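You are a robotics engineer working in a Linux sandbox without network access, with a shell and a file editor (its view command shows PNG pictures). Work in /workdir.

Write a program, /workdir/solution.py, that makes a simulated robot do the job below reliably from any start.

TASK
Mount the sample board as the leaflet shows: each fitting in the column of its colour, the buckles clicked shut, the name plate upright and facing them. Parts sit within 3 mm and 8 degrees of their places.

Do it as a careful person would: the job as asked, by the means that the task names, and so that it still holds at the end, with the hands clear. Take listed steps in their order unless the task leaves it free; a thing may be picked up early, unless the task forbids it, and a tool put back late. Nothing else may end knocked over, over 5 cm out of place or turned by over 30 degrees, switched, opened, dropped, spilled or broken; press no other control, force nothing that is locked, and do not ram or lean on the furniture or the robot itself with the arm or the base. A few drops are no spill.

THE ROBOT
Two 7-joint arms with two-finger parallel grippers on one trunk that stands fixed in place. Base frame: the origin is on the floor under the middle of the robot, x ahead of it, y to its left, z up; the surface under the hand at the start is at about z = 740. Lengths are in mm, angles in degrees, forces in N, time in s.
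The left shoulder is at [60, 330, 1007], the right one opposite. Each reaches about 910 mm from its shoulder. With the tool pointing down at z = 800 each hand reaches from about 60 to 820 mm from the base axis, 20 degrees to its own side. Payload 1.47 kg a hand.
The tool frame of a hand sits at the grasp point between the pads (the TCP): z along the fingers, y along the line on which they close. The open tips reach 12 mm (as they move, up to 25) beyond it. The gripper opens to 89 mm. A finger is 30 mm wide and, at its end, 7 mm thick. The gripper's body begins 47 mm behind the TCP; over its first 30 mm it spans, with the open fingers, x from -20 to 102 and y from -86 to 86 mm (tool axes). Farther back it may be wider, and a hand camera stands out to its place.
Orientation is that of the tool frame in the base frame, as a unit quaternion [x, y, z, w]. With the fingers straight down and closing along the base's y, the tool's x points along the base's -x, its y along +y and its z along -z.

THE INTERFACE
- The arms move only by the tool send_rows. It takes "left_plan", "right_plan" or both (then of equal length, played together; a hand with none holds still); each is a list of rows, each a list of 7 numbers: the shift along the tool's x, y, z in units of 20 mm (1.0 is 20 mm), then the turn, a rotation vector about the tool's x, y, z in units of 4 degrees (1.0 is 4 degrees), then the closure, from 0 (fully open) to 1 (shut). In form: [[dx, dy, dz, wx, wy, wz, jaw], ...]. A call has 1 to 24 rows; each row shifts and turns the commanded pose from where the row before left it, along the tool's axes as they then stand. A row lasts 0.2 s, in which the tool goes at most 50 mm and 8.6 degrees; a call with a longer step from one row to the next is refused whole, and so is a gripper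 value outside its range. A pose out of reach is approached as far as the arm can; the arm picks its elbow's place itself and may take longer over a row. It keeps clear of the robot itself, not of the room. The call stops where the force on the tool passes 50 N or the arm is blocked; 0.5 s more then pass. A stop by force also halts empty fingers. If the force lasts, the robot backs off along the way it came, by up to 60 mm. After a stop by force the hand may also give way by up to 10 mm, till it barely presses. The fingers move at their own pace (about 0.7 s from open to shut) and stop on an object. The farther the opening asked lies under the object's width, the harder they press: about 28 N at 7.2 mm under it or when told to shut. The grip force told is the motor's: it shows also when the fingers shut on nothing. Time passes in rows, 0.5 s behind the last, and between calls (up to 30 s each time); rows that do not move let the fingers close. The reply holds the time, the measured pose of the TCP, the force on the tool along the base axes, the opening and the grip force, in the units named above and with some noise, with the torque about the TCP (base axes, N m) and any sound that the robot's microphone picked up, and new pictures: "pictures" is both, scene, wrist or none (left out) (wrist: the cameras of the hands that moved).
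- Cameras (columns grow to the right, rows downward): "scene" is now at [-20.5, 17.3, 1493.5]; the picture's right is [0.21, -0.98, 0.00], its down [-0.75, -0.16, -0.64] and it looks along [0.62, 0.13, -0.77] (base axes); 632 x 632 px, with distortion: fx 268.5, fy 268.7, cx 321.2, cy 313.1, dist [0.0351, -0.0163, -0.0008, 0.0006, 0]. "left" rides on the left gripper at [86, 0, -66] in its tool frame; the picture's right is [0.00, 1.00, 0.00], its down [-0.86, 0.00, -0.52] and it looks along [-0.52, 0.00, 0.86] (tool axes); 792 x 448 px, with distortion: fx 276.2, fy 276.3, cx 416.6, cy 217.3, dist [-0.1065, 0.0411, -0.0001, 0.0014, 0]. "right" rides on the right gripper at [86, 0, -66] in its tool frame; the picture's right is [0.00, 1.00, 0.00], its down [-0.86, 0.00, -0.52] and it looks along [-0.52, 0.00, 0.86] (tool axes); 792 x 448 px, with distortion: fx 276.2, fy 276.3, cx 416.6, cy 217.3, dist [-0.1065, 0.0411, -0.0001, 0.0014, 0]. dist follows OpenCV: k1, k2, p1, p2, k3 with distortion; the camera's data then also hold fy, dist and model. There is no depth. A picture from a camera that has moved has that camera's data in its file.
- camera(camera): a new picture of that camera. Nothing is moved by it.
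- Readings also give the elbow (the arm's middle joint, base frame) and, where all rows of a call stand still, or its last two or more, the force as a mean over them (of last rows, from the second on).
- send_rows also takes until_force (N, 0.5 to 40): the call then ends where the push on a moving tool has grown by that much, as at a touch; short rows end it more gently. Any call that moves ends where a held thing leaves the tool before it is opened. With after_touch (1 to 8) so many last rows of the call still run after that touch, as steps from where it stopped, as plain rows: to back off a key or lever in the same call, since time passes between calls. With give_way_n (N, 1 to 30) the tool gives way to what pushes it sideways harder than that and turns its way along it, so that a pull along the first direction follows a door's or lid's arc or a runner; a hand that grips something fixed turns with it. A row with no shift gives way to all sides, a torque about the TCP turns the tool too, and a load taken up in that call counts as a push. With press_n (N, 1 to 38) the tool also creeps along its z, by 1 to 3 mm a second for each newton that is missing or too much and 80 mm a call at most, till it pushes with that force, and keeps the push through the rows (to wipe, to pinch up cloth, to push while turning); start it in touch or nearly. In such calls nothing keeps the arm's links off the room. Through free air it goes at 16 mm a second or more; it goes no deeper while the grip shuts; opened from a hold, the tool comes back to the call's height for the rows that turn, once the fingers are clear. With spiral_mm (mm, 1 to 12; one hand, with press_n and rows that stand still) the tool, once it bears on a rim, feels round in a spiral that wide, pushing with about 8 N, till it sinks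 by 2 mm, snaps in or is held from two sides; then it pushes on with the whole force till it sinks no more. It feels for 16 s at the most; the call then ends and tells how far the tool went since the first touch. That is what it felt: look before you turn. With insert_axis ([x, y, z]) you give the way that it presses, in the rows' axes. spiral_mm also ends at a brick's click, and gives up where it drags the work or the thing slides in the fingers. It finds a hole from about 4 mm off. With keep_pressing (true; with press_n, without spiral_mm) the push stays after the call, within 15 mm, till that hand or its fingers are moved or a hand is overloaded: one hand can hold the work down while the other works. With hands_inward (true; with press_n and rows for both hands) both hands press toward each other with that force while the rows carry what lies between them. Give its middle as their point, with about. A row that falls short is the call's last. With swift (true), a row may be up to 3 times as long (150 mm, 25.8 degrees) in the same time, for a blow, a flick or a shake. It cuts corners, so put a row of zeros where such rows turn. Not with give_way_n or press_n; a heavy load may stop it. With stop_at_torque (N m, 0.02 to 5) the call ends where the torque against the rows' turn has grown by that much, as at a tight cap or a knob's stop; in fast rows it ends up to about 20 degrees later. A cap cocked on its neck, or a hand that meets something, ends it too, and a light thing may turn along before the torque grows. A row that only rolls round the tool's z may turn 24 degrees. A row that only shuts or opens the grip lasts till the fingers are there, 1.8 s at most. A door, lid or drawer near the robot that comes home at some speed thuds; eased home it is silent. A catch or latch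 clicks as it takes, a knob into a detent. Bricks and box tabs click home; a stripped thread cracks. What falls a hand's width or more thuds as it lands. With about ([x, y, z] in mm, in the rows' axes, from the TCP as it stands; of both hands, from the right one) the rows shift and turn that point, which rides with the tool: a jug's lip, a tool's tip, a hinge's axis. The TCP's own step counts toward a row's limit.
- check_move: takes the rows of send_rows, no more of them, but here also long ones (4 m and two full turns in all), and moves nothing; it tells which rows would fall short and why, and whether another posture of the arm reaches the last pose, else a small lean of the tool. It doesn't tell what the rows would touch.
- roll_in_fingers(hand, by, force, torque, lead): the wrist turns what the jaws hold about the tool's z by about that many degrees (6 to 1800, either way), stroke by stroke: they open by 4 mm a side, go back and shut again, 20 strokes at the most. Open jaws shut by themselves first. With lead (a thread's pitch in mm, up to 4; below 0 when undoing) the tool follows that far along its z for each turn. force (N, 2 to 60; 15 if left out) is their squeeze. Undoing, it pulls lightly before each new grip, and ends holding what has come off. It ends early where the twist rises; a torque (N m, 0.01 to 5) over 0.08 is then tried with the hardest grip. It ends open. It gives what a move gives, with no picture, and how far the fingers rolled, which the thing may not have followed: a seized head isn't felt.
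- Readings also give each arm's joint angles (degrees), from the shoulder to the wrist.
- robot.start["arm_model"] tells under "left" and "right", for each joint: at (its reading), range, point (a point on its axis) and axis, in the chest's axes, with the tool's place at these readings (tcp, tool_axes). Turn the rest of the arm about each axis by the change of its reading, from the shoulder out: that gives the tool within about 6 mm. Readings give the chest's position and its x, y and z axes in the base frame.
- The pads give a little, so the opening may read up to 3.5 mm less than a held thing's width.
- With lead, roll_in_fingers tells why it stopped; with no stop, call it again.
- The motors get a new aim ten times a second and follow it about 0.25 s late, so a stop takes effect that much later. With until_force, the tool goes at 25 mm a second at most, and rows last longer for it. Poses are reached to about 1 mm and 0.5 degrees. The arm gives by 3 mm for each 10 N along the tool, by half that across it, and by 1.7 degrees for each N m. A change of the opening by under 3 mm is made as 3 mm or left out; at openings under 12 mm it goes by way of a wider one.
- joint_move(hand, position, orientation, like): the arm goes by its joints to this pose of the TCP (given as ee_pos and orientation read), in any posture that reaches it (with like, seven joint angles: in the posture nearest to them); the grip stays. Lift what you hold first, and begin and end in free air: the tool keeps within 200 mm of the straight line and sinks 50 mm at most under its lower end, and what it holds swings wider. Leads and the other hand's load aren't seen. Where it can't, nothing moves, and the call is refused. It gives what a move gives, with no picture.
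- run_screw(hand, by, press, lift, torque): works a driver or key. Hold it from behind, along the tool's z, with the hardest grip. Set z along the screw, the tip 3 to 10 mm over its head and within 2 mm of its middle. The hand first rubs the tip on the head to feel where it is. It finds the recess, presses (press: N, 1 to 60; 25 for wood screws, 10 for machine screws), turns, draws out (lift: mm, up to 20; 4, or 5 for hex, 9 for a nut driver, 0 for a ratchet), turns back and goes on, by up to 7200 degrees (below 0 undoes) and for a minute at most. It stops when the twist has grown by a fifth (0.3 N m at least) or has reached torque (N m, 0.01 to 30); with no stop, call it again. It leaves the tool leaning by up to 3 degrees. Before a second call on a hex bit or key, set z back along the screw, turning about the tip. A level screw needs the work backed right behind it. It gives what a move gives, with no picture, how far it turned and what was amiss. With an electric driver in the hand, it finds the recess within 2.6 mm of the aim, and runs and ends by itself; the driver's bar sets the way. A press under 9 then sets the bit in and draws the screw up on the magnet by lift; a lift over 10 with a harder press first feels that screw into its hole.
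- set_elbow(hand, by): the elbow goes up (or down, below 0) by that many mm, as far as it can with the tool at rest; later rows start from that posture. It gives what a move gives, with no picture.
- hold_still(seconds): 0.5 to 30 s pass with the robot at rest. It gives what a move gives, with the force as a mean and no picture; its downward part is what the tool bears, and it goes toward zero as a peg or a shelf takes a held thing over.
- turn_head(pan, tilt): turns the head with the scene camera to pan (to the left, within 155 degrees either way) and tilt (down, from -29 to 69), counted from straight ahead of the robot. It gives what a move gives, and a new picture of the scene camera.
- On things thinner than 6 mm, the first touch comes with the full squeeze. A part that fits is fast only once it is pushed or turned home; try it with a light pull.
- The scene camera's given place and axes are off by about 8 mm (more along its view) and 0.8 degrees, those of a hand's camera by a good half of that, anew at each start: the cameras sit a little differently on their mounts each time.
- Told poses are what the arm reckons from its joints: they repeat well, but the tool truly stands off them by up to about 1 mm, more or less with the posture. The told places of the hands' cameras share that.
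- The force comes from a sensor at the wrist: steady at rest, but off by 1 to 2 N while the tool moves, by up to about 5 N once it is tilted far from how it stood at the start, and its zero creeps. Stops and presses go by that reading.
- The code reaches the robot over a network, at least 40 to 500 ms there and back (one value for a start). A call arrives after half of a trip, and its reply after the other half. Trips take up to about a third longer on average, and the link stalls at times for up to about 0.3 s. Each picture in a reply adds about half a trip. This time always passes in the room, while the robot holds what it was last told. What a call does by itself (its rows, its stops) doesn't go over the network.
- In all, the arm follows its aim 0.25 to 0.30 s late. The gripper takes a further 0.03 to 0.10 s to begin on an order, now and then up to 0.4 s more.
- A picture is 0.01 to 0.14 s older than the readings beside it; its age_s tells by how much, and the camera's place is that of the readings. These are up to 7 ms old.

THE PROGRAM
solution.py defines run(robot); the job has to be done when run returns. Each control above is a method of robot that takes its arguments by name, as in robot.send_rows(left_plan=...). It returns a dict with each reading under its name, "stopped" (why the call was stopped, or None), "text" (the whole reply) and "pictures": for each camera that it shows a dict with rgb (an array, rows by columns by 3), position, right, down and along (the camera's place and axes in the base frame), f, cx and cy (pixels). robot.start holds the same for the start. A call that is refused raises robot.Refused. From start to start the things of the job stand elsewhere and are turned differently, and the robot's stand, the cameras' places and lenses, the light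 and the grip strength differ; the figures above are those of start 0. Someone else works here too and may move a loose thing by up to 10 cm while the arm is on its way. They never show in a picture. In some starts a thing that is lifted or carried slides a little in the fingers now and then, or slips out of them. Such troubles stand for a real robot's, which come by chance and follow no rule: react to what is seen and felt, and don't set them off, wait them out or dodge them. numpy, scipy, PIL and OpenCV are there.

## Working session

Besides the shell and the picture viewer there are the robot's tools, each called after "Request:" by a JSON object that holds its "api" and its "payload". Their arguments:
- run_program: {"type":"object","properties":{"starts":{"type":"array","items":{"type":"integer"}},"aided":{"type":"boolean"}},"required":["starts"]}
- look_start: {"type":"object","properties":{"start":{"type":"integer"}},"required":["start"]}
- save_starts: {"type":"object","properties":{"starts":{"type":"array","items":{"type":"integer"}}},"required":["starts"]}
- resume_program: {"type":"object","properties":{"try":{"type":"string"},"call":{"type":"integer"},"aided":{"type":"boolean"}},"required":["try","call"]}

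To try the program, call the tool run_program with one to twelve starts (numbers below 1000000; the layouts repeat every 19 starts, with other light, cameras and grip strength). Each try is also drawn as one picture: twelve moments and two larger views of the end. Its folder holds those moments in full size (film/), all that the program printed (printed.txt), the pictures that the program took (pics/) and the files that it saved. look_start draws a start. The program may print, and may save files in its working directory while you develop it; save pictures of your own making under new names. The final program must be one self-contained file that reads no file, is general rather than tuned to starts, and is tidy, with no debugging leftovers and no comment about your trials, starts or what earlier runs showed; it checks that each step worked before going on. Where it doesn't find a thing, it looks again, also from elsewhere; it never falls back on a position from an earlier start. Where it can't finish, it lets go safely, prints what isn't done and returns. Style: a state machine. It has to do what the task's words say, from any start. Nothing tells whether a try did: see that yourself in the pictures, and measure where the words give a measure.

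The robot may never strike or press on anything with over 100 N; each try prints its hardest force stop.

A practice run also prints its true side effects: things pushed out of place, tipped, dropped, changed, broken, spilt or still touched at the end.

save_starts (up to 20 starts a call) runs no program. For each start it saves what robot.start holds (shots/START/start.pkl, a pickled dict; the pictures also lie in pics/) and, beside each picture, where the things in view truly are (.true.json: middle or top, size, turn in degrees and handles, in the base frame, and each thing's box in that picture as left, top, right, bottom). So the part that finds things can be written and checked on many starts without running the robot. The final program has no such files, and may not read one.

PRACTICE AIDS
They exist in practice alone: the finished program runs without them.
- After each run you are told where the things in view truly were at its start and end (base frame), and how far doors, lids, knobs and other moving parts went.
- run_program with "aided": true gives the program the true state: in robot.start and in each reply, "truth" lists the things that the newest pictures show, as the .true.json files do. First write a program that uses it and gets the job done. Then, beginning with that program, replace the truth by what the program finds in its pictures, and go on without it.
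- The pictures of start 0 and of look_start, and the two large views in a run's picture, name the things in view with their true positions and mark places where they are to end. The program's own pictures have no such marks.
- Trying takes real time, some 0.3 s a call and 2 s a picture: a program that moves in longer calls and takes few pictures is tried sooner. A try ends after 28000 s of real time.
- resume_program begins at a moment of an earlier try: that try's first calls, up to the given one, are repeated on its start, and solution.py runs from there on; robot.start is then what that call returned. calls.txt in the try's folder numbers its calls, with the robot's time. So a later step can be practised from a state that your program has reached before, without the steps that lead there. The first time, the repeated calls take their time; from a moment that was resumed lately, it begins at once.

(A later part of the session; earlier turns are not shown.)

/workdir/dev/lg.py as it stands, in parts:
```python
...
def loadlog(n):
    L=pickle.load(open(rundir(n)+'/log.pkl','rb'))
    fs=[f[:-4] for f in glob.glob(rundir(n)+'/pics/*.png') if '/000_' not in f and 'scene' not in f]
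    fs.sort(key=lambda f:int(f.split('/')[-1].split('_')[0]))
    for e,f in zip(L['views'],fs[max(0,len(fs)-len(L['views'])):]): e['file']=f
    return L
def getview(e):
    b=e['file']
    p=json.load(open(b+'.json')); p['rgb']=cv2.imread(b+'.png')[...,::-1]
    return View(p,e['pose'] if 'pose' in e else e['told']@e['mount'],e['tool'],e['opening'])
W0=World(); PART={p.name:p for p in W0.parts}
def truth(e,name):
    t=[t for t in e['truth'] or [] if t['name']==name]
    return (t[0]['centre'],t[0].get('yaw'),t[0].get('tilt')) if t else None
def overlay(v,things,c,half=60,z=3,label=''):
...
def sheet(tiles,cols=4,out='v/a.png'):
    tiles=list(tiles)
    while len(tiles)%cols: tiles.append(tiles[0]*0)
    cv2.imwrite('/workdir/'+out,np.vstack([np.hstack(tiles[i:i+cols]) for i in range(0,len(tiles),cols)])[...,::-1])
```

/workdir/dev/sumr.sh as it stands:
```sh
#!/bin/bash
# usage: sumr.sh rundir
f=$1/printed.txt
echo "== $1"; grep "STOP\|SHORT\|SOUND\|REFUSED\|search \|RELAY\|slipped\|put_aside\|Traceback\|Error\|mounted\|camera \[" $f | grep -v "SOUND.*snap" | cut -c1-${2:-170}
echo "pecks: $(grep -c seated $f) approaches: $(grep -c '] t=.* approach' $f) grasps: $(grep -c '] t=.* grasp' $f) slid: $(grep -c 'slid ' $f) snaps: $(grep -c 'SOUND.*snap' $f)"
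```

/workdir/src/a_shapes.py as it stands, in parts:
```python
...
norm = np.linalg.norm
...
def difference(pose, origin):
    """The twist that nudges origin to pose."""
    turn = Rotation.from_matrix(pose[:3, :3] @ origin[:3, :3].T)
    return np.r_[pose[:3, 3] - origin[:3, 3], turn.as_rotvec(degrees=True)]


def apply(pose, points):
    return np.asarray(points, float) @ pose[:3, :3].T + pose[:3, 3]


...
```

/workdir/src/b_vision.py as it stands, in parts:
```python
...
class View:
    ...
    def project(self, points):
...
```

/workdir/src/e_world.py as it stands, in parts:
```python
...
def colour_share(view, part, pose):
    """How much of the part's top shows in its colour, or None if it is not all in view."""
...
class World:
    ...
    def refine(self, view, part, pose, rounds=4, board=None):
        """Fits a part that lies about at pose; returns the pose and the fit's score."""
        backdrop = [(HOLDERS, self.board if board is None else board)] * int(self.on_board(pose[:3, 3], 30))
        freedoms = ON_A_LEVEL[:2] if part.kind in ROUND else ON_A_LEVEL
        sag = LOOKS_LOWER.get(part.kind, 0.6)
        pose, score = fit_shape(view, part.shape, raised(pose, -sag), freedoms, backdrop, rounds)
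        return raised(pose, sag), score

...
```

Request:
{"api": "run_program", "payload": {"starts": [3,4,5,6], "aided": true}}

```text
start 3: the program ran to its end; ended at 1097 s after 595 calls; force stops 0; side effects: none; picture: runs/013_start3/film.png
truly, at the start (base frame, mm): orange buckle housing middle [594.0, 296.0, 746.0], turned -117.0 degrees; orange strap slider middle [514.0, 393.0, 744.0], turned 155.0 degrees; orange strap ring middle [553.0, 235.0, 744.0], turned -101.0 degrees; orange barrel lock middle [384.0, -487.0, 755.0], turned -22.0 degrees; orange cord end middle [788.0, -341.0, 749.0], turned -52.0 degrees; purple buckle housing middle [576.0, -188.0, 746.0], turned -84.0 degrees; purple strap slider middle [431.0, 510.0, 744.0], turned 88.0 degrees; purple strap ring middle [712.0, 409.0, 744.0], turned 103.0 degrees; purple barrel lock middle [637.0, -448.0, 755.0], turned -127.0 degrees; purple cord end middle [375.0, -87.0, 749.0], turned -165.0 degrees; white buckle housing middle [412.0, 363.0, 746.0], turned -106.0 degrees; white strap slider middle [399.0, -362.0, 744.0], turned 83.0 degrees; white strap ring middle [360.0, 104.0, 744.0], turned 87.0 degrees; white barrel lock middle [492.0, -373.0, 755.0], turned 45.0 degrees; white cord end middle [717.0, 342.0, 749.0], turned -79.0 degrees; name plate middle [625.0, -277.0, 756.0], turned 42.0 degrees
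truly, at the end (base frame, mm): orange buckle housing middle [492.0, 115.0, 762.0], turned -90.0 degrees; orange strap slider middle [544.0, 115.0, 760.0], turned 90.0 degrees; orange strap ring middle [585.0, 115.0, 760.0], turned -90.0 degrees; orange barrel lock middle [384.0, -487.0, 755.0], turned -22.0 degrees; orange cord end middle [629.0, 94.0, 765.0], turned -22.0 degrees; purple buckle housing middle [493.0, 21.0, 762.0], turned -90.0 degrees; purple strap slider middle [544.0, 20.0, 760.0], turned -90.0 degrees; purple strap ring middle [585.0, 20.0, 760.0], turned -90.0 degrees; purple barrel lock middle [630.0, 43.0, 771.0], turned -89.0 degrees; purple cord end middle [630.0, -1.0, 765.0], turned -149.0 degrees; white buckle housing middle [494.0, -74.0, 762.0], turned -90.0 degrees; white strap slider middle [544.0, -74.0, 760.0], turned -90.0 degrees; white strap ring middle [586.0, -74.0, 760.0], turned -90.0 degrees; white barrel lock middle [630.0, -52.0, 771.0], turned 90.0 degrees; white cord end middle [630.0, -96.0, 765.0], turned -107.0 degrees; name plate middle [625.0, -277.0, 756.0], turned 42.0 degrees
04.25  740.      0.      0.    -28.66]
    grasped 40.0 40.0 [ 0.14  0.25 -0.    0.    0.    0.06] [ 0.34  0.12 -0.31  0.03  0.11  0.06] [ 0.1  0.2 -0.1]
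     
[536-540] t=995 cpu=0.0 grasp purple buckle prong right J=[3, 13, 2, 139, -1, 28, -146]
[540-544] t=1000 cpu=0.0 carry purple buckle prong right J=[42, 20, 2, 122, -1, 39, -135]
    board [-0.25  0.44  0.05  0.07  0.   -0.14] 0.981
    down [-0.14 -0.52 -0.35 -0.04  0.23  0.04] [-0.1  0.7  0.2]
    slid 0 2.643 [-2.64 -0.68  0.35 -0.04  0.23 -0.07] [ 0.   0.5 -0.3]
[544-551] t=1010 cpu=0.1 slide_in purple buckle prong right J=[40, 22, 3, 116, -1, 42, -137]
    68 72.0 8.0 [-0.1  0.3 -0.1] 
    65 72.0 15.5 [0.  0.4 0.2] 
    SOUND 558 snap
    62 70.9 24.2 [0.1 0.4 0.7] snap
    0 70.9 24.4 [0.1 0.3 0.6] snap
[551-561] t=1036 cpu=0.0 click purple buckle prong right J=[40, 27, 0, 110, 0, 43, -50]
    board [ 0.06  0.27  0.13 -0.05 -0.01 -0.21] 0.93
    verify (np.float64(1.0569432937702956), np.float64(0.1234967569986054)) 0.588 0.98 0.0
[561-563] t=1038 cpu=0.1 verify purple buckle prong right J=[39, 25, 0, 109, 0, 46, -50]
[563-566] t=1043 cpu=0.2 approach orange buckle prong right J=[-5, 26, 1, 103, -1, 51, -161]
    plan mounts cost 0.426 gripyaw 0 pitch 0 open 47.0 facing 0.0 [ 649.37 -373.97  740.      0.      0.    -21.93]
    grasped 32.8 33.0 [ 0.02  0.06 -0.   -0.   -0.    0.03] [ 0.02  0.06 -0.31  0.02  0.11  0.03] [ 0.3  0.3 -0.1]
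     
[566-570] t=1049 cpu=0.0 grasp orange buckle prong right J=[-5, 34, 2, 105, -1, 41, -161]
[570-574] t=1054 cpu=0.0 carry orange buckle prong right J=[52, 31, -1, 104, 0, 46, -129]
    board [-0.14  0.42  0.34  0.11 -0.1  -0.17] 1.0
    down [ 0.18 -0.05 -0.42  0.25  0.1   0.19] [0.2 0.5 0.5]
    slid 0 2.119 [-2.12  0.11  0.23  0.25  0.1   0.19] [ 0.   0.4 -0.1]
[574-581] t=1064 cpu=0.1 slide_in orange buckle prong right J=[49, 33, 0, 99, 0, 48, -131]
    68 72.0 8.3 [-0.1  0.4 -0.2] 
    65 72.0 15.3 [0.  0.5 0.2] 
    SOUND 588 snap
    62 71.2 24.4 [0.3 0.2 2.6] snap
    0 71.2 24.8 [0.1 0.2 2.7] snap
[581-591] t=1091 cpu=0.0 click orange buckle prong right J=[45, 38, 2, 92, -1, 51, -43]
    board [ 0.38  0.09  0.42 -0.08 -0.08 -0.09] 0.874
    verify (np.float64(1.0717547526668385), np.float64(0.687717996656886)) 0.549 0.969 0.0
[591-593] t=1093 cpu=0.1 verify orange buckle prong right J=[45, 36, 2, 91, -2, 53, -43]
Not mounted: name plate, orange barrel lock
[593-595] t=1097 cpu=0.0 finish orange buckle prong right J=[-13, -43, -2, 156, -2, 67, -158]

start 4: the program ran to its end; ended at 2565 s after 1184 calls; force stops 0; side effects: none; picture: runs/013_start4/film.png
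truly, at the start (base frame, mm): orange buckle housing middle [515.0, 293.0, 746.0], turned -82.0 degrees; orange strap slider middle [625.0, 302.0, 744.0], turned -142.0 degrees; orange strap ring middle [559.0, 229.0, 744.0], turned 37.0 degrees; orange barrel lock middle [726.0, -313.0, 755.0], turned -117.0 degrees; orange cord end middle [535.0, -444.0, 749.0], turned -137.0 degrees; purple buckle housing middle [580.0, -304.0, 746.0], turned -90.0 degrees; purple strap slider middle [442.0, 118.0, 744.0], turned -107.0 degrees; purple strap ring middle [629.0, 148.0, 744.0], turned 134.0 degrees; purple barrel lock middle [457.0, -280.0, 755.0], turned -128.0 degrees; purple cord end middle [372.0, -190.0, 749.0], turned -95.0 degrees; white buckle housing middle [400.0, 336.0, 746.0], turned -105.0 degrees; white strap slider middle [414.0, -477.0, 744.0], turned -13.0 degrees; white strap ring middle [571.0, 121.0, 744.0], turned 80.0 degrees; white barrel lock middle [363.0, -240.0, 755.0], turned -65.0 degrees; white cord end middle [679.0, 358.0, 749.0], turned -173.0 degrees; name plate middle [690.0, -550.0, 756.0], turned 28.0 degrees
truly, at the end (base frame, mm): orange buckle housing middle [493.0, 15.0, 762.0], turned -90.0 degrees; orange strap slider middle [544.0, 15.0, 760.0], turned 90.0 degrees; orange strap ring middle [584.0, 15.0, 760.0], turned -91.0 degrees; orange barrel lock middle [630.0, 37.0, 771.0], turned -91.0 degrees; orange cord end middle [630.0, -6.0, 765.0], turned -92.0 degrees; purple buckle housing middle [493.0, -79.0, 762.0], turned -90.0 degrees; purple strap slider middle [544.0, -79.0, 760.0], turned -90.0 degrees; purple strap ring middle [585.0, -80.0, 760.0], turned -90.0 degrees; purple barrel lock middle [630.0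, -58.0, 771.0], turned -93.0 degrees; purple cord end middle [630.0, -102.0, 765.0], turned -95.0 degrees; white buckle housing middle [493.0, -175.0, 762.0], turned -90.0 degrees; white strap slider middle [544.0, -174.0, 760.0], turned 90.0 degrees; white strap ring middle [586.0, -174.0, 760.0], turned -90.0 degrees; white barrel lock middle [630.0, -153.0, 771.0], turned -87.0 degrees; white cord end middle [592.0, -190.0, 773.0], turned 23.0 degrees; name plate middle [658.0, -80.0, 773.0], turned -90.0 degrees
8]
    grasped 40.0 40.0 [-0.18  0.25  0.    0.    0.   -0.19] [-0.36  0.12 -0.11  0.04  0.25 -0.19] [ 0.6 -0.2  0.3]
     
[1125-1129] t=2447 cpu=0.0 grasp purple buckle prong right J=[-15, 2, 4, 154, 0, 23, 133]
[1129-1133] t=2458 cpu=0.0 carry purple buckle prong right J=[34, 10, 1, 136, 0, 34, -145]
    board [ 0.03  0.08  0.21  0.    0.   -0.02] 1.0
    down [ 0.29 -0.41 -0.12  0.05  0.04 -0.09] [ 0.9 -0.1  0.5]
    slid 0 2.408 [-2.41  0.05  0.19  0.05  0.04 -0.2 ] [0.8 0.2 0. ]
[1133-1140] t=2468 cpu=0.1 slide_in purple buckle prong right J=[32, 12, 1, 131, 0, 37, -147]
    68 72.0 8.2 [ 0.8 -0.3  0.1] 
    65 72.0 15.5 [ 0.9 -0.2  0.4] 
    SOUND 1147 snap
    62 70.8 24.6 [ 0.9 -0.2  1.1] snap
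    0 70.8 24.1 [ 0.9 -0.2  1. ] snap
[1140-1150] t=2496 cpu=0.0 click purple buckle prong right J=[30, 18, 1, 124, 0, 38, -59]
    board [ 0.05 -0.23  0.2  -0.05  0.03 -0.08] 0.767
    verify (np.float64(1.0293900397266276), np.float64(0.1351476951622601)) 0.61 0.983 0.0
[1150-1152] t=2498 cpu=0.1 verify purple buckle prong right J=[30, 16, 1, 123, 0, 41, -59]
[1152-1155] t=2505 cpu=0.1 approach orange buckle prong right J=[-11, 33, -2, 92, 2, 55, 144]
    plan mounts cost 1.93 gripyaw 0 pitch 0 open 47.0 facing 0.0 [ 674.48 -455.37  740.      0.      0.     22.26]
    grasped 32.8 33.0 [ 0.05 -0.11 -0.   -0.   -0.   -0.11] [ 0.04 -0.13 -0.31  0.09  0.13 -0.11] [ 0.9 -0.3  0.2]
     
[1155-1159] t=2511 cpu=0.0 grasp orange buckle prong right J=[-11, 41, -3, 93, 2, 46, 143]
[1159-1163] t=2521 cpu=0.0 carry orange buckle prong right J=[43, 19, 1, 123, -1, 38, -136]
    board [ 0.38 -0.06 -0.01  0.01 -0.01 -0.01] 1.0
    down [-0.1  -0.27  2.02 -0.03 -0.19  0.14] [ 0.9 -0.2  0.2]
    slid 0 2.699 [-2.7  -0.02  3.22  0.09 -0.19  0.02] [ 0.6 -0.1  0.2]
[1163-1170] t=2531 cpu=0.1 slide_in orange buckle prong right J=[40, 21, 2, 117, -1, 41, -138]
    68 72.0 8.2 [ 0.8 -0.1  0.3] 
    65 72.0 15.7 [ 0.8 -0.1  0.4] 
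    SOUND 1177 snap
    62 71.2 24.9 [0.9 0.  1. ] snap
    0 71.2 24.6 [ 0.9 -0.1  1. ] snap
[1170-1180] t=2558 cpu=0.0 click orange buckle prong right J=[39, 26, 1, 111, -1, 43, -50]
    board [-0.22 -0.54  0.04 -0.09  0.03 -0.11] 0.829
    verify (np.float64(0.7567578441366148), np.float64(1.0423606231831002)) 0.571 0.984 0.0
[1180-1182] t=2560 cpu=0.1 verify orange buckle prong right J=[38, 24, 1, 110, -1, 46, -50]
Not mounted: name plate, white cord end
[1182-1184] t=2565 cpu=0.0 finish orange buckle prong right J=[-13, -43, -2, 156, -2, 68, -158]

start 5: the program ran to its end; ended at 2088 s after 996 calls; force stops 0; side effects: none; picture: runs/013_start5/film.png
truly, at the start (base frame, mm): orange buckle housing middle [499.0, 286.0, 746.0], turned -74.0 degrees; orange strap slider middle [713.0, 331.0, 744.0], turned -107.0 degrees; orange strap ring middle [468.0, 147.0, 744.0], turned 91.0 degrees; orange barrel lock middle [568.0, -382.0, 755.0], turned 63.0 degrees; orange cord end middle [302.0, -314.0, 749.0], turned -136.0 degrees; purple buckle housing middle [564.0, -278.0, 746.0], turned -68.0 degrees; purple strap slider middle [336.0, 260.0, 744.0], turned -174.0 degrees; purple strap ring middle [313.0, 212.0, 744.0], turned 8.0 degrees; purple barrel lock middle [353.0, -394.0, 755.0], turned -9.0 degrees; purple cord end middle [488.0, -375.0, 749.0], turned -8.0 degrees; white buckle housing middle [387.0, 327.0, 746.0], turned -99.0 degrees; white strap slider middle [517.0, -517.0, 744.0], turned -142.0 degrees; white strap ring middle [527.0, 223.0, 744.0], turned 155.0 degrees; white barrel lock middle [476.0, -331.0, 755.0], turned -123.0 degrees; white cord end middle [407.0, 259.0, 749.0], turned 32.0 degrees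; name plate middle [645.0, -423.0, 756.0], turned 120.0 degrees
truly, at the end (base frame, mm): orange buckle housing middle [443.0, 15.0, 762.0], turned -90.0 degrees; orange strap slider middle [494.0, 15.0, 760.0], turned 90.0 degrees; orange strap ring middle [535.0, 15.0, 760.0], turned -90.0 degrees; orange barrel lock middle [580.0, 38.0, 771.0], turned 90.0 degrees; orange cord end middle [580.0, -6.0, 765.0], turned -105.0 degrees; purple buckle housing middle [443.0, -79.0, 762.0], turned -90.0 degrees; purple strap slider middle [495.0, -80.0, 760.0], turned 90.0 degrees; purple strap ring middle [536.0, -80.0, 760.0], turned -90.0 degrees; purple barrel lock middle [581.0, -58.0, 771.0], turned 91.0 degrees; purple cord end middle [581.0, -102.0, 765.0], turned 22.0 degrees; white buckle housing middle [443.0, -175.0, 762.0], turned -90.0 degrees; white strap slider middle [495.0, -175.0, 760.0], turned -90.0 degrees; white strap ring middle [537.0, -175.0, 760.0], turned -90.0 degrees; white barrel lock middle [580.0, -152.0, 771.0], turned -91.0 degrees; white cord end middle [581.0, -197.0, 765.0], turned 92.0 degrees; name plate middle [608.0, -80.0, 773.0], turned -90.0 degrees
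412.98 -339.45  740.      0.      0.     31.8 ]
    grasped 40.0 40.0 [ 0.13 -0.21  0.   -0.    0.   -0.22] [-0.02 -0.15 -0.01  0.06 -0.22 -0.22] [ 0.1 -0.5  0.8]
     
[937-941] t=1972 cpu=0.0 grasp purple buckle prong right J=[-6, 0, 2, 157, 0, 22, 144]
[941-945] t=1983 cpu=0.0 carry purple buckle prong right J=[38, 4, 1, 144, -1, 32, -140]
    board [-0.13  0.47  0.17 -0.05 -0.03 -0.  ] 1.0
    down [ 0.36  0.52 -0.11 -0.   -0.1  -0.22] [ 0.5 -0.4  0.7]
    slid 0 2.345 [-2.34 -0.2   0.18 -0.   -0.1  -0.22] [ 0.3 -0.7  0.6]
[945-952] t=1993 cpu=0.1 slide_in purple buckle prong right J=[36, 6, 1, 140, -1, 34, -143]
    68 72.0 8.7 [ 0.3 -0.5  0.3] 
    65 72.0 16.1 [ 0.2 -0.6  0.5] 
    SOUND 959 snap
    62 70.9 22.0 [ 0.3 -0.7  0.3] snap
    0 70.9 28.2 [ 0.3 -0.7  0.4] snap
[952-962] t=2022 cpu=0.0 click purple buckle prong right J=[35, 12, -1, 133, 0, 35, -56]
    board [ 0.28  0.43  0.1   0.01 -0.05 -0.07] 0.79
    verify (np.float64(1.285985387541359), np.float64(0.14817025800624606)) 0.634 0.985 0.0
[962-964] t=2023 cpu=0.1 verify purple buckle prong right J=[34, 9, 0, 133, 0, 38, -56]
[964-967] t=2029 cpu=0.1 approach orange buckle prong right J=[-11, 12, -1, 124, 0, 44, -167]
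    plan mounts cost 0.44 gripyaw 0 pitch 0 open 47.0 facing 0.0 [ 552.85 -437.49  740.      0.      0.    -25.13]
    grasped 32.8 33.0 [ 0.03  0.06 -0.    0.   -0.    0.06] [ 0.02  0.12  0.09 -0.27 -0.17  0.06] [ 0.4 -0.5  0.7]
     
[967-971] t=2035 cpu=0.0 grasp orange buckle prong right J=[-11, 21, 0, 127, 0, 32, -166]
[971-975] t=2043 cpu=0.0 carry orange buckle prong right J=[45, 14, 3, 130, -2, 36, -130]
    board [ 0.56  0.5   0.27 -0.02 -0.06  0.01] 1.0
    down [-0.18  0.29 -0.11 -0.04  0.1  -0.01] [ 0.2 -1.   1. ]
    slid 0 2.081 [-2.08  0.06  1.15 -0.04  0.1  -0.01] [-0.1 -0.8  0.3]
[975-982] t=2053 cpu=0.1 slide_in orange buckle prong right J=[43, 16, 3, 126, -2, 39, -133]
    68 72.0 8.8 [0.1 0.  0.5] 
    65 72.0 16.1 [0.  0.1 0.7] 
    SOUND 989 snap
    62 70.9 22.3 [0.1 0.  0.7] snap
    0 70.9 28.1 [-0.1  0.   0.7] snap
[982-992] t=2081 cpu=0.0 click orange buckle prong right J=[42, 20, 2, 120, -1, 39, -47]
    board [ 0.61  0.24  0.42 -0.04 -0.08 -0.07] 0.831
    verify (np.float64(1.169833923418114), np.float64(0.7178548434580705)) 0.599 0.98 0.0
[992-994] t=2083 cpu=0.1 verify orange buckle prong right J=[41, 18, 2, 119, -1, 42, -47]
Not mounted: name plate
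[994-996] t=2087 cpu=0.0 finish orange buckle prong right J=[-13, -43, -2, 156, -2, 67, -158]

start 6: the program ran to its end; ended at 836 s after 478 calls; force stops 0; side effects: none; picture: runs/013_start6/film.png
truly, at the start (base frame, mm): orange buckle housing middle [502.0, 479.0, 746.0], turned -87.0 degrees; orange strap slider middle [503.0, 307.0, 744.0], turned 22.0 degrees; orange strap ring middle [288.0, 600.0, 744.0], turned -122.0 degrees; orange barrel lock middle [288.0, -68.0, 755.0], turned -169.0 degrees; orange cord end middle [626.0, 24.0, 749.0], turned 55.0 degrees; purple buckle housing middle [487.0, -74.0, 746.0], turned -94.0 degrees; purple strap slider middle [655.0, 422.0, 744.0], turned -158.0 degrees; purple strap ring middle [416.0, 579.0, 744.0], turned -155.0 degrees; purple barrel lock middle [522.0, -142.0, 755.0], turned 97.0 degrees; purple cord end middle [255.0, 18.0, 749.0], turned -52.0 degrees; white buckle housing middle [312.0, 414.0, 746.0], turned -140.0 degrees; white strap slider middle [302.0, -250.0, 744.0], turned 107.0 degrees; white strap ring middle [492.0, 371.0, 744.0], turned -124.0 degrees; white barrel lock middle [362.0, -245.0, 755.0], turned -25.0 degrees; white cord end middle [450.0, 434.0, 749.0], turned 92.0 degrees; name plate middle [445.0, -170.0, 756.0], turned 80.0 degrees
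truly, at the end (base frame, mm): orange buckle housing middle [392.0, 215.0, 762.0], turned -90.0 degrees; orange strap slider middle [444.0, 215.0, 760.0], turned -89.0 degrees; orange strap ring middle [485.0, 215.0, 760.0], turned -89.0 degrees; orange barrel lock middle [530.0, 237.0, 771.0], turned 90.0 degrees; orange cord end middle [530.0, 194.0, 765.0], turned 70.0 degrees; purple buckle housing middle [393.0, 120.0, 762.0], turned -90.0 degrees; purple strap slider middle [444.0, 120.0, 760.0], turned 91.0 degrees; purple strap ring middle [486.0, 120.0, 760.0], turned -89.0 degrees; purple barrel lock middle [530.0, 143.0, 771.0], turned 89.0 degrees; purple cord end middle [530.0, 99.0, 765.0], turned -21.0 degrees; white buckle housing middle [393.0, 25.0, 762.0], turned -90.0 degrees; white strap slider middle [445.0, 26.0, 760.0], turned -90.0 degrees; white strap ring middle [486.0, 25.0, 760.0], turned -90.0 degrees; white barrel lock middle [530.0, 48.0, 771.0], turned 91.0 degrees; white cord end middle [530.0, 3.0, 765.0], turned 48.0 degrees; name plate middle [558.0, 120.0, 773.0], turned -90.0 degrees
e_in purple buckle prong left J=[38, -5, -2, 153, 0, 32, -143]
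    68 72.1 8.6 [0.1 0.4 0.6] 
    65 72.1 15.9 [0.1 0.4 0.7] 
    SOUND 425 snap
    62 71.2 25.1 [0.1 0.4 1.4] snap
    0 71.2 24.8 [0.2 0.5 1.4] snap
[418-428] t=742 cpu=0.0 click purple buckle prong left J=[28, 2, 5, 147, 0, 32, -56]
    board [ 0.2   0.22 -0.   -0.03  0.    0.03] 0.901
    verify (np.float64(1.4042641954153348), np.float64(0.0886909151242321)) 0.479 0.977 0.0
[428-430] t=743 cpu=0.1 verify purple buckle prong left J=[28, -1, 5, 146, 0, 36, -56]
[430-434] t=753 cpu=0.4 approach orange buckle prong right J=[3, 8, 3, 129, -1, 43, -2]
    plan RELAY [ 505. -185.  740.] cost 8.325 gripyaw 180 pitch 0 open 47.0 facing 0.0 [ 538.45 -279.59  740.      0.      0.      8.32]
    grasped 32.8 33.0 [-0.01  0.06  0.   -0.    0.    0.06] [ 0.17  0.05 -0.52 -0.01  0.11  0.06] [0.7 0.4 0.7]
     
[434-438] t=759 cpu=0.0 grasp orange buckle prong right J=[6, 18, 0, 132, 0, 30, -2]
[438-442] t=764 cpu=0.0 carry orange buckle prong right J=[20, 15, 0, 134, 0, 30, 18]
[442-445] t=768 cpu=0.0 set_down orange buckle prong right J=[20, 13, 0, 134, 0, 33, 18]
[445-449] t=779 cpu=0.1 approach orange buckle prong left J=[49, 46, 2, 70, -2, 64, -128]
    plan mounts cost 0.721 gripyaw 0 pitch 0 open 47.0 facing 0.0 [ 505.86 -184.59  740.      0.      0.      0.59]
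    grasped 32.8 33.0 [-0.    0.15  0.    0.    0.   -0.13] [-0.16  0.15 -0.11  0.11  0.23 -0.13] [0.2 0.2 0.3]
     
[449-453] t=785 cpu=0.0 grasp orange buckle prong left J=[49, 52, 3, 72, -3, 55, -128]
[453-457] t=792 cpu=0.0 carry orange buckle prong left J=[26, -17, -2, 167, -1, 30, -154]
    board [ 0.74  1.29  0.16  0.03 -0.06  0.07] 0.992
    down [-0.34  0.4  -0.09  0.08  0.06  0.17] [0.3 0.6 1.2]
    slid 0 2.433 [-2.44  0.22  0.58  0.08 -0.06  0.17] [0.1 0.2 0.5]
[457-464] t=802 cpu=0.1 slide_in orange buckle prong left J=[25, -14, -4, 162, -2, 32, -156]
    68 72.1 8.5 [0.1 0.4 0.5] 
    65 72.1 15.1 [0.3 0.2 0.7] 
    SOUND 471 snap
    62 70.7 25.1 [0.9 0.1 1.2] snap
    0 70.7 24.7 [0.9 0.3 1.2] snap
[464-474] t=830 cpu=0.0 click orange buckle prong left J=[19, -6, 1, 155, 0, 30, -70]
    board [ 0.77  0.53 -0.21  0.02 -0.03  0.07] 0.936
    verify (np.float64(1.854430315759869), np.float64(1.2635597154330185)) 0.518 0.964 0.0
[474-476] t=832 cpu=0.1 verify orange buckle prong left J=[19, -9, 1, 154, 0, 35, -70]
The board is mounted.
[476-478] t=836 cpu=0.0 finish orange buckle prong left J=[-13, -44, -2, 156, -2, 67, -158]
```

```bash
cd /workdir; dev/sumr.sh runs/013_start3; dev/sumr.sh runs/013_start6; sed -n 1,75p runs/013_start3/printed.txt | cut -c1-170 | grep -v "^ *$"
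```

```text
== runs/013_start3
    camera [-2.23 -2.02 -5.76  0.39 -0.27 -0.67  4.89  0.45  0.44] 0.606 5
    camera [ 2.79  0.87  7.96 -0.11  0.15  0.13 -0.03 -0.01 -0.28] 0.583 5
[54-57] t=122 cpu=0.4 search name plate left J=[-13, -44, -2, 156, -2, 67, -158]
[60-63] t=139 cpu=0.3 search name plate left J=[-13, -44, -2, 156, -2, 67, -158]
[66-69] t=154 cpu=0.3 search name plate left J=[-13, -43, -2, 156, -2, 68, -158]
[72-75] t=170 cpu=0.3 search name plate left J=[-13, -43, -2, 156, -2, 68, -159]
[78-81] t=187 cpu=0.3 search name plate left J=[-13, -44, -2, 156, -2, 67, -158]
[84-87] t=201 cpu=0.2 search name plate left J=[-13, -43, -2, 156, -2, 67, -158]
    plan RELAY [ 505. -170.  740.] cost 8.72 gripyaw 0 pitch 0 open 28.0 facing 0.6 [ 384.36 -486.68  740.      0.      0.     69.11]
    plan RELAY [ 505. -170.  740.] cost 8.72 gripyaw 0 pitch 0 open 28.0 facing 0.6 [ 384.18 -486.79  740.      0.      0.     70.81]
    plan RELAY [ 505. -170.  740.] cost 8.72 gripyaw 0 pitch 0 open 28.0 facing 0.6 [ 384.02 -486.94  740.      0.      0.     73.08]
    plan RELAY [ 505. -170.  740.] cost 8.72 gripyaw 0 pitch 0 open 28.0 facing 0.6 [ 384.1  -486.92  740.      0.      0.     71.51]
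    plan RELAY [ 505. -170.  740.] cost 8.72 gripyaw 0 pitch 0 open 28.0 facing 0.6 [ 384.23 -486.91  740.      0.      0.     74.75]
    plan RELAY [ 505. -170.  740.] cost 8.72 gripyaw 0 pitch 0 open 28.0 facing 0.6 [ 384.25 -486.76  740.      0.      0.     72.69]
    plan RELAY [ 505. -170.  740.] cost 8.72 gripyaw 0 pitch 0 open 28.0 facing 0.6 [ 384.27 -486.79  740.      0.      0.     72.78]
    plan RELAY [ 505. -170.  740.] cost 8.72 gripyaw 0 pitch 0 open 28.0 facing 0.6 [ 384.32 -486.65  740.      0.      0.     70.97]
    plan RELAY [ 505. -170.  740.] cost 8.72 gripyaw 0 pitch 0 open 28.0 facing 0.6 [ 384.37 -486.68  740.      0.      0.     71.25]
    plan RELAY [ 505. -170.  740.] cost 8.72 gripyaw 0 pitch 0 open 28.0 facing 0.6 [ 384.46 -486.72  740.      0.      0.     71.56]
    plan RELAY [ 505. -170.  740.] cost 8.72 gripyaw 0 pitch 0 open 28.0 facing 0.6 [ 384.38 -486.71  740.      0.      0.     67.65]
    plan RELAY [ 505. -170.  740.] cost 8.72 gripyaw 0 pitch 0 open 28.0 facing 0.6 [ 384.41 -486.75  740.      0.      0.     70.99]
[397-397] t=773 cpu=0.6 put_aside purple strap slider left J=[31, 33, 2, 102, -1, 45, -146]
Not mounted: name plate, orange barrel lock
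pecks: 27 approaches: 30 grasps: 18 slid: 3 snaps: 3
== runs/013_start6
    camera [ -1.95  -3.21  -9.82   0.25   0.45  -0.57 -10.06  -4.55   0.44] 0.825 5
    camera [-4.85 -4.9   4.21 -0.72  0.28  0.   -0.38 -0.27 -0.39] 0.557 5
    plan RELAY [ 505. -185.  740.] cost 8.325 gripyaw 180 pitch 0 open 47.0 facing 0.0 [ 538.45 -279.59  740.      0.      0.      8.32]
The board is mounted.
pecks: 17 approaches: 21 grasps: 21 slid: 3 snaps: 3
[0-2] t=4 cpu=0.0 clear_arms  left J=[-13, -43, -2, 156, -2, 68, -158]
[2-2] t=4 cpu=0.8 find_board  left J=[-13, -43, -2, 156, -2, 68, -158]
    camera [-2.23 -2.02 -5.76  0.39 -0.27 -0.67  4.89  0.45  0.44] 0.606 5
    camera [ 2.79  0.87  7.96 -0.11  0.15  0.13 -0.03 -0.01 -0.28] 0.583 5
[2-33] t=63 cpu=4.0 calibrate  left J=[-13, -43, -2, 156, -2, 68, -158]
[33-52] t=108 cpu=2.8 survey  left J=[-4, 56, 3, 35, -2, 89, -164]
    board [537.39  20.45 756.     0.     0.     0.44] leaflet [732.63  18.31 740.     0.     0.    -3.56] clutter 853
    left [ 90.91  -2.42 -70.58 -23.66 -24.48  87.16] [0.   0.   0.19]
    right [ 82.03   3.68 -59.13 -24.62 -24.43  87.74] [0.03 0.01 0.19]
    name plate [ 624.66 -277.04  740.    131.77] 0.82 0.0
    white barrel lock [ 492.12 -373.17  740.     60.  ] 1.037 0.0
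    purple barrel lock [ 636.92 -447.83  740.    143.38] 1.068 0.524
    orange barrel lock [ 384.08 -486.91  740.     69.92] 1.001 0.436
    white cord end [717.82 341.45 740.     0.  ] 1.009 0.0
    purple cord end [376.05 -88.27 740.     0.  ] 0.988 0.0
    orange cord end [ 787.98 -340.74  740.      0.  ] 0.968 0.0
    white strap ring [359.62 103.45 740.   177.1 ] 0.845 0.0
    purple strap ring [ 713.07  410.12  740.   -166.77] 0.889 0.0
    orange strap ring [551.33 235.52 740.   -10.2 ] 0.933 0.0
    white strap slider [ 399.44 -361.63  740.    172.97] 0.767 0.0
    purple strap slider [431.01 509.94 740.    -1.71] 0.993 0.0
    orange strap slider [514.6  392.15 740.    65.22] 1.006 0.0
    white buckle housing [412.54 362.82 740.   -15.84] 0.931 0.0
    purple buckle housing [ 576.86 -187.62  740.      6.35] 0.938 0.0
    orange buckle housing [594.59 295.72 740.   -27.05] 0.958 0.0
    white buckle prong [433.83 230.52 740.    -7.41] 0.943 0.0
    purple buckle prong [ 501.21 -304.63  740.    -28.15] 1.013 0.0
    orange buckle prong [ 649.38 -374.07  740.    -22.22] 1.054 0.0
[52-54] t=113 cpu=0.5 find_front name plate left J=[48, 64, -2, 36, 1, 80, -2]
[54-57] t=122 cpu=0.4 search name plate left J=[-13, -44, -2, 156, -2, 67, -158]
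[57-60] t=132 cpu=0.2 find_front name plate left J=[47, 63, 0, 37, 0, 80, -1]
[60-63] t=139 cpu=0.3 search name plate left J=[-13, -44, -2, 156, -2, 67, -158]
[63-66] t=147 cpu=0.2 find_front name plate left J=[47, 63, -1, 37, 1, 80, -2]
[66-69] t=154 cpu=0.3 search name plate left J=[-13, -43, -2, 156, -2, 68, -158]
[69-72] t=160 cpu=0.2 find_front name plate left J=[48, 63, -1, 38, 1, 79, -2]
[72-75] t=170 cpu=0.3 search name plate left J=[-13, -43, -2, 156, -2, 68, -159]
[75-78] t=179 cpu=0.2 find_front name plate left J=[47, 63, 0, 38, 1, 79, -1]
[78-81] t=187 cpu=0.3 search name plate left J=[-13, -44, -2, 156, -2, 67, -158]
[81-84] t=194 cpu=0.2 find_front name plate left J=[47, 64, -1, 36, 1, 80, -2]
[84-87] t=201 cpu=0.2 search name plate left J=[-13, -43, -2, 156, -2, 67, -158]
    ripple 0.003 1570.565
[87-89] t=204 cpu=0.8 find_front white barrel lock left J=[-13, -43, -2, 156, -2, 67, -158]
    ripple 0.001 1622.263
[89-91] t=207 cpu=0.5 approach white barrel lock right J=[1, 4, -6, 134, 1, 42, -139]
    plan mounts cost 0.102 gripyaw 180 pitch 0 open 28.0 facing 0.6 [ 492.56 -373.06  740.      0.      0.    135.18]
    grasped 16.0 16 [ 0.19  0.19  0.    0.   -0.   -0.  ] [ 0.18  0.07 -0.41  0.06 -0.15 -0.11] [ 0.1 -0.1 -0.1]
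[91-95] t=213 cpu=0.0 grasp white barrel lock right J=[-6, 14, 0, 136, 0, 30, -141]
[95-99] t=219 cpu=0.0 carry white barrel lock right J=[24, 42, 2, 84, -2, 54, -153]
    board [-0.1   0.03  0.21  0.03 -0.04 -0.21] 0.811
    seated (0, 0) [ 0.1  -0.03 -0.14 -0.18 -0.01  0.22] [0.3 0.  2. ] 16.0
[99-104] t=225 cpu=0.0 seat white barrel lock right J=[24, 41, 2, 84, -2, 55, -153]
    board [ 0.01  0.17  0.15 -0.02 -0.03 -0.27] 0.785
    verify (np.float64(0.40290347038501434), np.float64(0.05373563786369573)) 0.862 0.922 0.6
[104-106] t=227 cpu=0.1 verify white barrel lock right J=[24, 40, 3, 83, -2, 57, -153]
[106-109] t=232 cpu=0.3 approach purple barrel lock right J=[-13, 30, 1, 97, -1, 53, -154]
    plan mounts cost 0.034 gripyaw 180 pitch 0 open 28.0 facing 0.6 [ 637.47 -448.02  740.      0.      0.    142.42]
    grasped 16.0 16 [-0.08 -0.11 -0.    0.    0.   -0.  ] [ 0.07 -0.28 -0.41 -0.07 -0.22 -0.23] [ 0.1  0.1 -0.1]
[109-113] t=238 cpu=0.0 grasp purple barrel lock right J=[-13, 37, 2, 99, -1, 44, -153]
[113-117] t=244 cpu=0.0 carry purple barrel lock right J=[32, 53, 3, 65, -2, 62, -146]
    board [ 0.06 -0.13  0.16 -0.08 -0.03 -0.15] 0.799
    seated (0, 0) [ 0.5   0.12 -0.48  0.12  0.13  0.29] [0.3 0.1 0.3] 16.0
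[117-122] t=251 cpu=0.1 seat purple barrel lock right J=[31, 52, 3, 64, -3, 63, -146]
    board [ 0.19 -0.37 -0.06 -0.01 -0.06 -0.16] 0.844
    verify (np.float64(0.7175167701504477), np.float64(2.923060222744425)) 0.566 0.894 0.6
[122-124] t=253 cpu=0.1 verify purple barrel lock right J=[31, 51, 3, 63, -3, 66, -146]
[124-133] t=276 cpu=1.7 approach orange barrel lock right J=[-22, -9, -4, 149, -1, 40, -92]
    plan RELAY [ 505. -170.  740.] cost 8.72 gripyaw 0 pitch 0 open 28.0 facing 0.6 [ 384.36 -486.68  740.      0.      0.     69.11]
[133-141] t=299 cpu=1.9 approach orange barrel lock right J=[-23, -9, -3, 149, -1, 40, -91]
    plan RELAY [ 505. -170.  740.] cost 8.72 gripyaw 0 pitch 0 open 28.0 facing 0.6 [ 384.18 -486.79  740.      0.      0.     70.81]
[141-149] t=320 cpu=1.8 approach orange barrel lock right J=[-22, -10, -4, 150, -1, 40, -92]
    plan RELAY [ 505. -170.  740.] cost 8.72 gripyaw 0 pitch 0 open 28.0 facing 0.6 [ 384.02 -486.94  740.      0.      0.     73.08]
[149-157] t=342 cpu=1.7 approach orange barrel lock right J=[-21, -10, -5, 150, -1, 40, -92]
    plan RELAY [ 505. -170.  740.] cost 8.72 gripyaw 0 pitch 0 open 28.0 facing 0.6 [ 384.1  -486.92  740.      0.      0.     71.51]
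```

```bash
cd /workdir && dev/sumr.sh runs/013_start4 200 | grep -v "search name plate"; dev/sumr.sh runs/013_start5 200| grep -v "search name plate"; grep -A28 -m1 "grasp name plate" runs/013_start5/printed.txt | cut -c1-170
```

```text
== runs/013_start4
    camera [ 7.27  1.71 -4.38 -0.17 -0.12 -0.04 -2.69 -2.26  0.11] 0.553 5
    camera [-1.9  -0.27 -2.47  0.44 -0.12  0.1   0.09 -0.24 -0.12] 0.692 5
    plan RELAY [520. 100. 740.] cost 11.474 gripyaw 15 pitch 0 open 27.7 facing 0.0 [678.65 358.21 740.     0.     0.     0.  ]
    STOP 634 joint_move stopped (left hand): the held thing left the tool; the commanded pose is now the measured one
The white cord end slipped out of the fingers.
[634-678] t=1590 cpu=5.0 search white cord end left J=[-13, -44, -2, 156, -2, 67, -158]
[678-716] t=1666 cpu=3.1 search white cord end left J=[-12, -43, -3, 156, -2, 68, -158]
[716-756] t=1751 cpu=2.8 search white cord end left J=[-13, -43, -2, 156, -2, 68, -158]
[756-802] t=1872 cpu=3.4 search white cord end left J=[-13, -43, -2, 156, -2, 68, -158]
[802-838] t=1942 cpu=2.7 search white cord end left J=[-12, -43, -3, 156, -2, 68, -158]
[838-878] t=2028 cpu=2.7 search white cord end left J=[-13, -44, -2, 156, -2, 67, -158]
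[878-883] t=2038 cpu=0.6 search white cord end left J=[18, 34, 0, 73, 0, 73, 35]
Not mounted: name plate, white cord end
pecks: 17 approaches: 20 grasps: 19 slid: 3 snaps: 3
== runs/013_start5
    camera [ 4.65  0.44  5.93 -0.02 -0.45 -0.38  2.46  0.29  0.22] 0.551 5
    camera [-0.56  4.5   1.4  -0.52 -0.39  0.08  0.02 -0.46 -0.08] 0.545 5
    plan RELAY [460. 100. 740.] cost 9.138 gripyaw 0 pitch 0 open 27.7 facing 0.0 [406.85 259.34 740.     0.     0.     0.  ]
Not mounted: name plate
pecks: 16 approaches: 20 grasps: 20 slid: 3 snaps: 3
[59-63] t=136 cpu=0.0 grasp name plate right J=[-8, 37, -1, 98, 1, 46, 50]
[63-67] t=143 cpu=0.0 carry name plate right J=[23, 36, 2, 94, -2, 51, -64]
    board [ 0.21 -0.1   0.2  -0.14 -0.11 -0.14] 0.864
    seated (0, 0) [-0.51 -0.32  0.67 -0.02  0.11 -0.01] [ 0.2 -0.5  0.2] 10.1
[67-72] t=150 cpu=0.1 seat name plate right J=[23, 34, 2, 94, -2, 52, -64]
    board [ 0.14 -0.03  0.46 -0.07 -0.07 -0.14] 0.923
    verify (inf, inf) 0.784 0.991 0.0
[72-77] t=157 cpu=0.3 verify name plate right J=[24, 26, 2, 100, -1, 54, -154]
[77-128] t=306 cpu=4.7 search name plate right J=[-13, -43, -2, 156, -2, 67, -158]
[128-176] t=405 cpu=3.5 search name plate right J=[-14, -43, -2, 156, -1, 68, -159]
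[176-221] t=504 cpu=3.2 search name plate right J=[-26, 22, -1, 92, 0, 67, -65]
[221-272] t=645 cpu=3.5 search name plate right J=[-14, -43, -2, 156, -1, 68, -159]
[272-318] t=740 cpu=2.9 search name plate right J=[-13, -43, -2, 156, -2, 68, -158]
[318-365] t=844 cpu=3.4 search name plate right J=[-27, 22, 0, 91, 0, 67, -65]
[365-416] t=986 cpu=3.5 search name plate right J=[-14, -44, -2, 156, -1, 67, -159]
[416-462] t=1079 cpu=3.0 search name plate right J=[-13, -43, -2, 156, -2, 68, -158]
[462-509] t=1182 cpu=3.5 search name plate right J=[-26, 22, -1, 91, 0, 67, -65]
[509-560] t=1322 cpu=3.7 search name plate right J=[-14, -43, -2, 156, -1, 68, -159]
[560-610] t=1424 cpu=3.1 search name plate right J=[-14, -43, -2, 156, -1, 68, -159]
[610-613] t=1430 cpu=0.5 approach white barrel lock right J=[-2, 1, 2, 138, 0, 41, -140]
    plan mounts cost 0.658 gripyaw 180 pitch 0 open 28.0 facing 0.6 [ 475.8  -330.96  740.      0.      0.    147.78]
    grasped 15.8 16 [ 0.17  0.27 -0.    0.   -0.   -0.  ] [ 0.18  0.43 -0.41 -0.22  0.06  0.06] [-0.1 -0.3  0.1]
     
[613-617] t=1437 cpu=0.0 grasp white barrel lock right J=[-3, 11, 2, 140, -1, 29, -147]
[617-621] t=1444 cpu=0.0 carry white barrel lock right J=[18, 27, 1, 109, -1, 44, -161]
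    board [-0.3  -0.22  0.   -0.07  0.02  0.06] 0.694
    seated (0, 0) [ 0.12  0.17  0.14  0.17 -0.18  0.12] [ 0.1 -0.4  0.5] 15.8
[621-626] t=1451 cpu=0.1 seat white barrel lock right J=[18, 26, 1, 109, -1, 45, -161]
    board [-0.21  0.01  0.17 -0.06  0.07 -0.07] 0.712
```

```bash
cd /workdir && cat > dev/t8.py <<'EOF'
exec(open('/workdir/dev/lg.py').read())
tiles=[]
for r,calls in (('13.3',(54,60,127,129)),('13.5',(77,)),('13.4',range(60,95))):
  L=loadlog(r)
  for e in L['views']:
    if e['call'] in calls and e['state'] in('find_front','verify','approach') and e['parts'][e['part']][0] is not None:
        v=getview(e); P=PART[e['part']]; W0.board=e['board']; p0=e['parts'][P.name][0]
        p,sc=W0.refine(v,P,p0,6)
        print(r,e['call'],e['state'],round(sc,2),colour_share(v,P,p),difference(p,p0),truth(e,P.name))
        tiles.append(overlay(v,[(P.shape,p)],v.project(apply(p,(0,0,16))),130,1,f"{r} {e['call']} {e['state']}"))
L=loadlog('13.4')
for e in L['views']:
    if 620<e['call']<680 or e['call'] in (886,890,891,896,897): print(e['call'],e['state'],truth(e,'white cord end'))
    if 634<e['call']<640 or e['call'] in (891,896,897):
        v=getview(e); tiles.append(overlay(v,[],v.project(np.array([592,-190,765])),65,2,f"{e['call']} {e['state']}"))
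for c in range(628,636): print(c,L['calls'][c][0],[L['calls'][c][2].get(k) for k in ('time_s','left_ee_pos','left_width','heard')])
sheet(tiles,6)
EOF
python dev/t8.py
```

```text
13.3 54 find_front 0.95 None [ 1.16 -0.03  0.    0.    0.    0.16] ([625.0, -277.0, 756.0], 42.0, 0)
13.3 60 find_front 0.91 None [0.65 0.45 0.   0.   0.   0.55] ([625.0, -277.0, 756.0], 42.0, 0)
13.3 127 approach 0.9 0.961082910321489 [-0.7   0.17  0.    0.    0.    0.  ] ([384.0, -487.0, 755.0], -22.0, 0)
13.3 129 approach 0.95 0.9847198641765704 [ 0.25 -0.44  0.    0.    0.    0.  ] ([384.0, -487.0, 755.0], -22.0, 0)
13.5 77 verify 0.45 0.7489341544291804 [ 0.09  0.19  0.   -0.   -0.   -0.08] ([608.0, -80.0, 773.0], -90.0, 0)
13.4 77 verify 0.85 0.9969818913480886 [-0.2  -0.15  0.    0.    0.    0.04] ([658.0, -80.0, 773.0], -90.0, 0)
13.4 80 verify 0.49 0.7950404858299596 [ 0.14 -0.61  0.   -0.    0.    0.19] ([658.0, -80.0, 773.0], -90.0, 0)
624 verify ([679.0, 358.0, 749.0], -173.0, 0)
628 approach ([679.0, 358.0, 749.0], -173.0, 0)
632 grasp ([678.0, 359.0, 750.0], -173.0, 0)
636 search ([567.0, 137.0, 757.0], -166.0, 0)
638 search ([567.0, 137.0, 757.0], -166.0, 0)
640 search ([567.0, 137.0, 757.0], -166.0, 0)
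642 search ([567.0, 137.0, 757.0], -166.0, 0)
644 search ([567.0, 137.0, 757.0], -166.0, 0)
647 search ([567.0, 137.0, 757.0], -166.0, 0)
650 search ([567.0, 137.0, 757.0], -166.0, 0)
653 search ([567.0, 137.0, 757.0], -166.0, 0)
655 search ([567.0, 137.0, 757.0], -166.0, 0)
658 search ([567.0, 137.0, 757.0], -166.0, 0)
660 search ([567.0, 137.0, 757.0], -166.0, 0)
662 search ([567.0, 137.0, 757.0], -166.0, 0)
665 search ([567.0, 137.0, 757.0], -166.0, 0)
667 search ([567.0, 137.0, 757.0], -166.0, 0)
669 search ([567.0, 137.0, 757.0], -166.0, 0)
671 search ([567.0, 137.0, 757.0], -166.0, 0)
674 search ([567.0, 137.0, 757.0], -166.0, 0)
676 search ([567.0, 137.0, 757.0], -166.0, 0)
678 search ([567.0, 137.0, 757.0], -166.0, 0)
886 approach ([567.0, 137.0, 757.0], -166.0, 0)
890 grasp ([567.0, 137.0, 757.0], -166.0, 0)
628 send_rows [1474.8, [678.4, 358.8, 845.3], 59.6, None]
629 send_rows [1476.0, [678.0, 358.4, 797.6], 27.6, None]
630 send_rows [1478.9, [678.5, 358.7, 767.7], 27.6, None]
631 send_rows [1480.0, [678.5, 358.7, 767.8], 15.2, None]
632 send_rows [1480.8, [678.5, 358.7, 767.8], 15.2, None]
633 send_rows [1482.1, [678.6, 358.2, 845.5], 15.2, None]
634 joint_move [1483.8, [531.3, 109.3, 845.3], 0.0, None]
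635 joint_move [1488.0, [540.0, 90.6, 950.4], 0.0, None]
```

View /workdir/v/a.png

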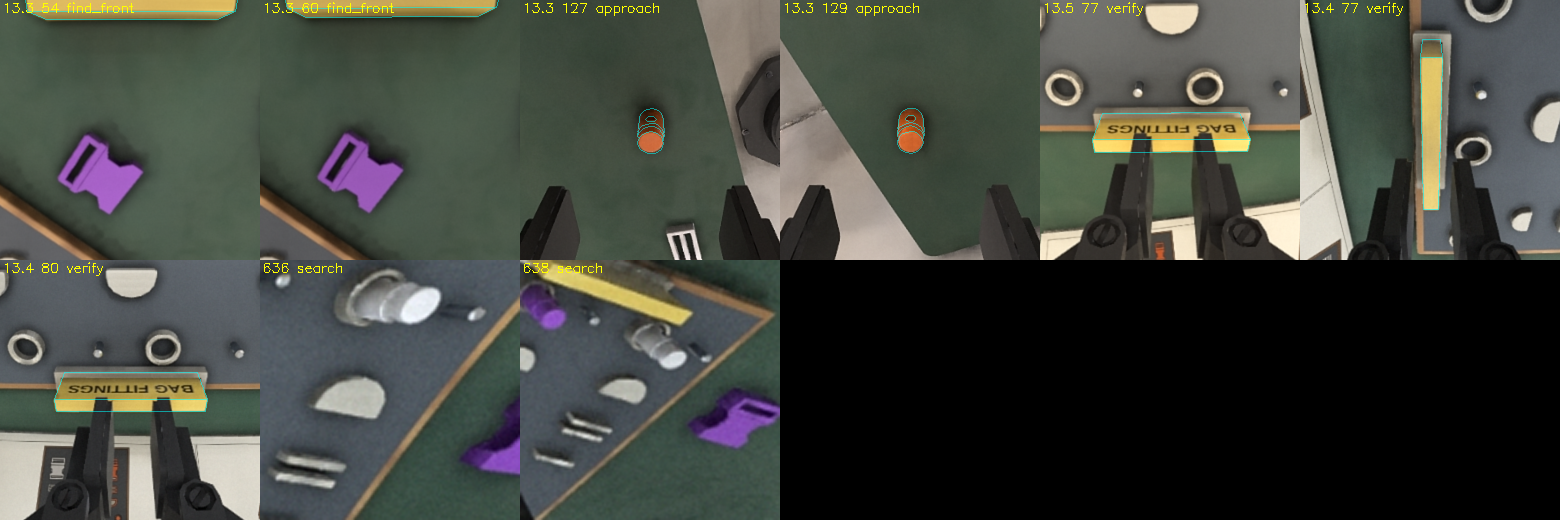

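```bash
cd /workdir && cat > dev/t8.py <<'EOF'
exec(open('/workdir/dev/lg.py').read())
tiles=[]
L=loadlog('13.4')
for e in L['views']:
    if e['call'] in (636,638,640,886,890):
        v=getview(e); tiles.append(overlay(v,[],v.project(np.array([567,137,757])),80,2,f"{e['call']} {e['state']}"))
for r in ('13.3','13.4','13.5','13.6','12.1','12.2'):
  L=loadlog(r); prev=None
  for e in L['views']:
    if e['state']=='grasp': prev=e
    if e['state'] in('seat','slide_in') and e['held'] is not None:
        t=truth(e,e['part']); P=PART[e['part']]
        if t is None: continue
        exp=e['tool']@e['held']; d=exp[:3,:3].T@(np.array(t[0])-apply(exp,P.shape.middle))
        if norm(d)>2 or t[2] not in (0,90): 
            print(r,e['call'],e['part'],t,e['tool'][:3,:3].T@(np.array(t[0])-apply(exp,P.shape.middle)),e['opening'],prev['opening'])
            if r[:2]=='13' and len(tiles)<15:
              for k in (prev,e):
                v=getview(k); p=k['tool']@e['held']; tiles.append(overlay(v,[(P.shape,p)],v.project(apply(p,P.shape.middle)),80,2,f"{r} {k['call']} {k['state']}"))
sheet(tiles,5)
EOF
python dev/t8.py
```

```text
13.3 364 purple strap slider ([544.0, 20.0, 772.0], -89.0, 0) [-0.38 -0.26  2.1 ] 40.0 40.0
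12.1 140 orange barrel lock ([629.0, 37.0, 784.0], 90.0, 1) [ 0.23  0.17 -0.3 ] 15.8 15.8
12.1 195 purple cord end ([631.0, -103.0, 785.0], 167.0, 1) [1.07 0.03 0.21] 15.5 15.5
12.2 111 white barrel lock ([682.0, -1.0, 784.0], 89.0, 0) [-2.23  0.53  0.31] 16.1 16.1
12.2 256 white cord end ([682.0, -45.0, 784.0], 71.0, 1) [-1.35  0.47  0.51] 15.5 15.5
```

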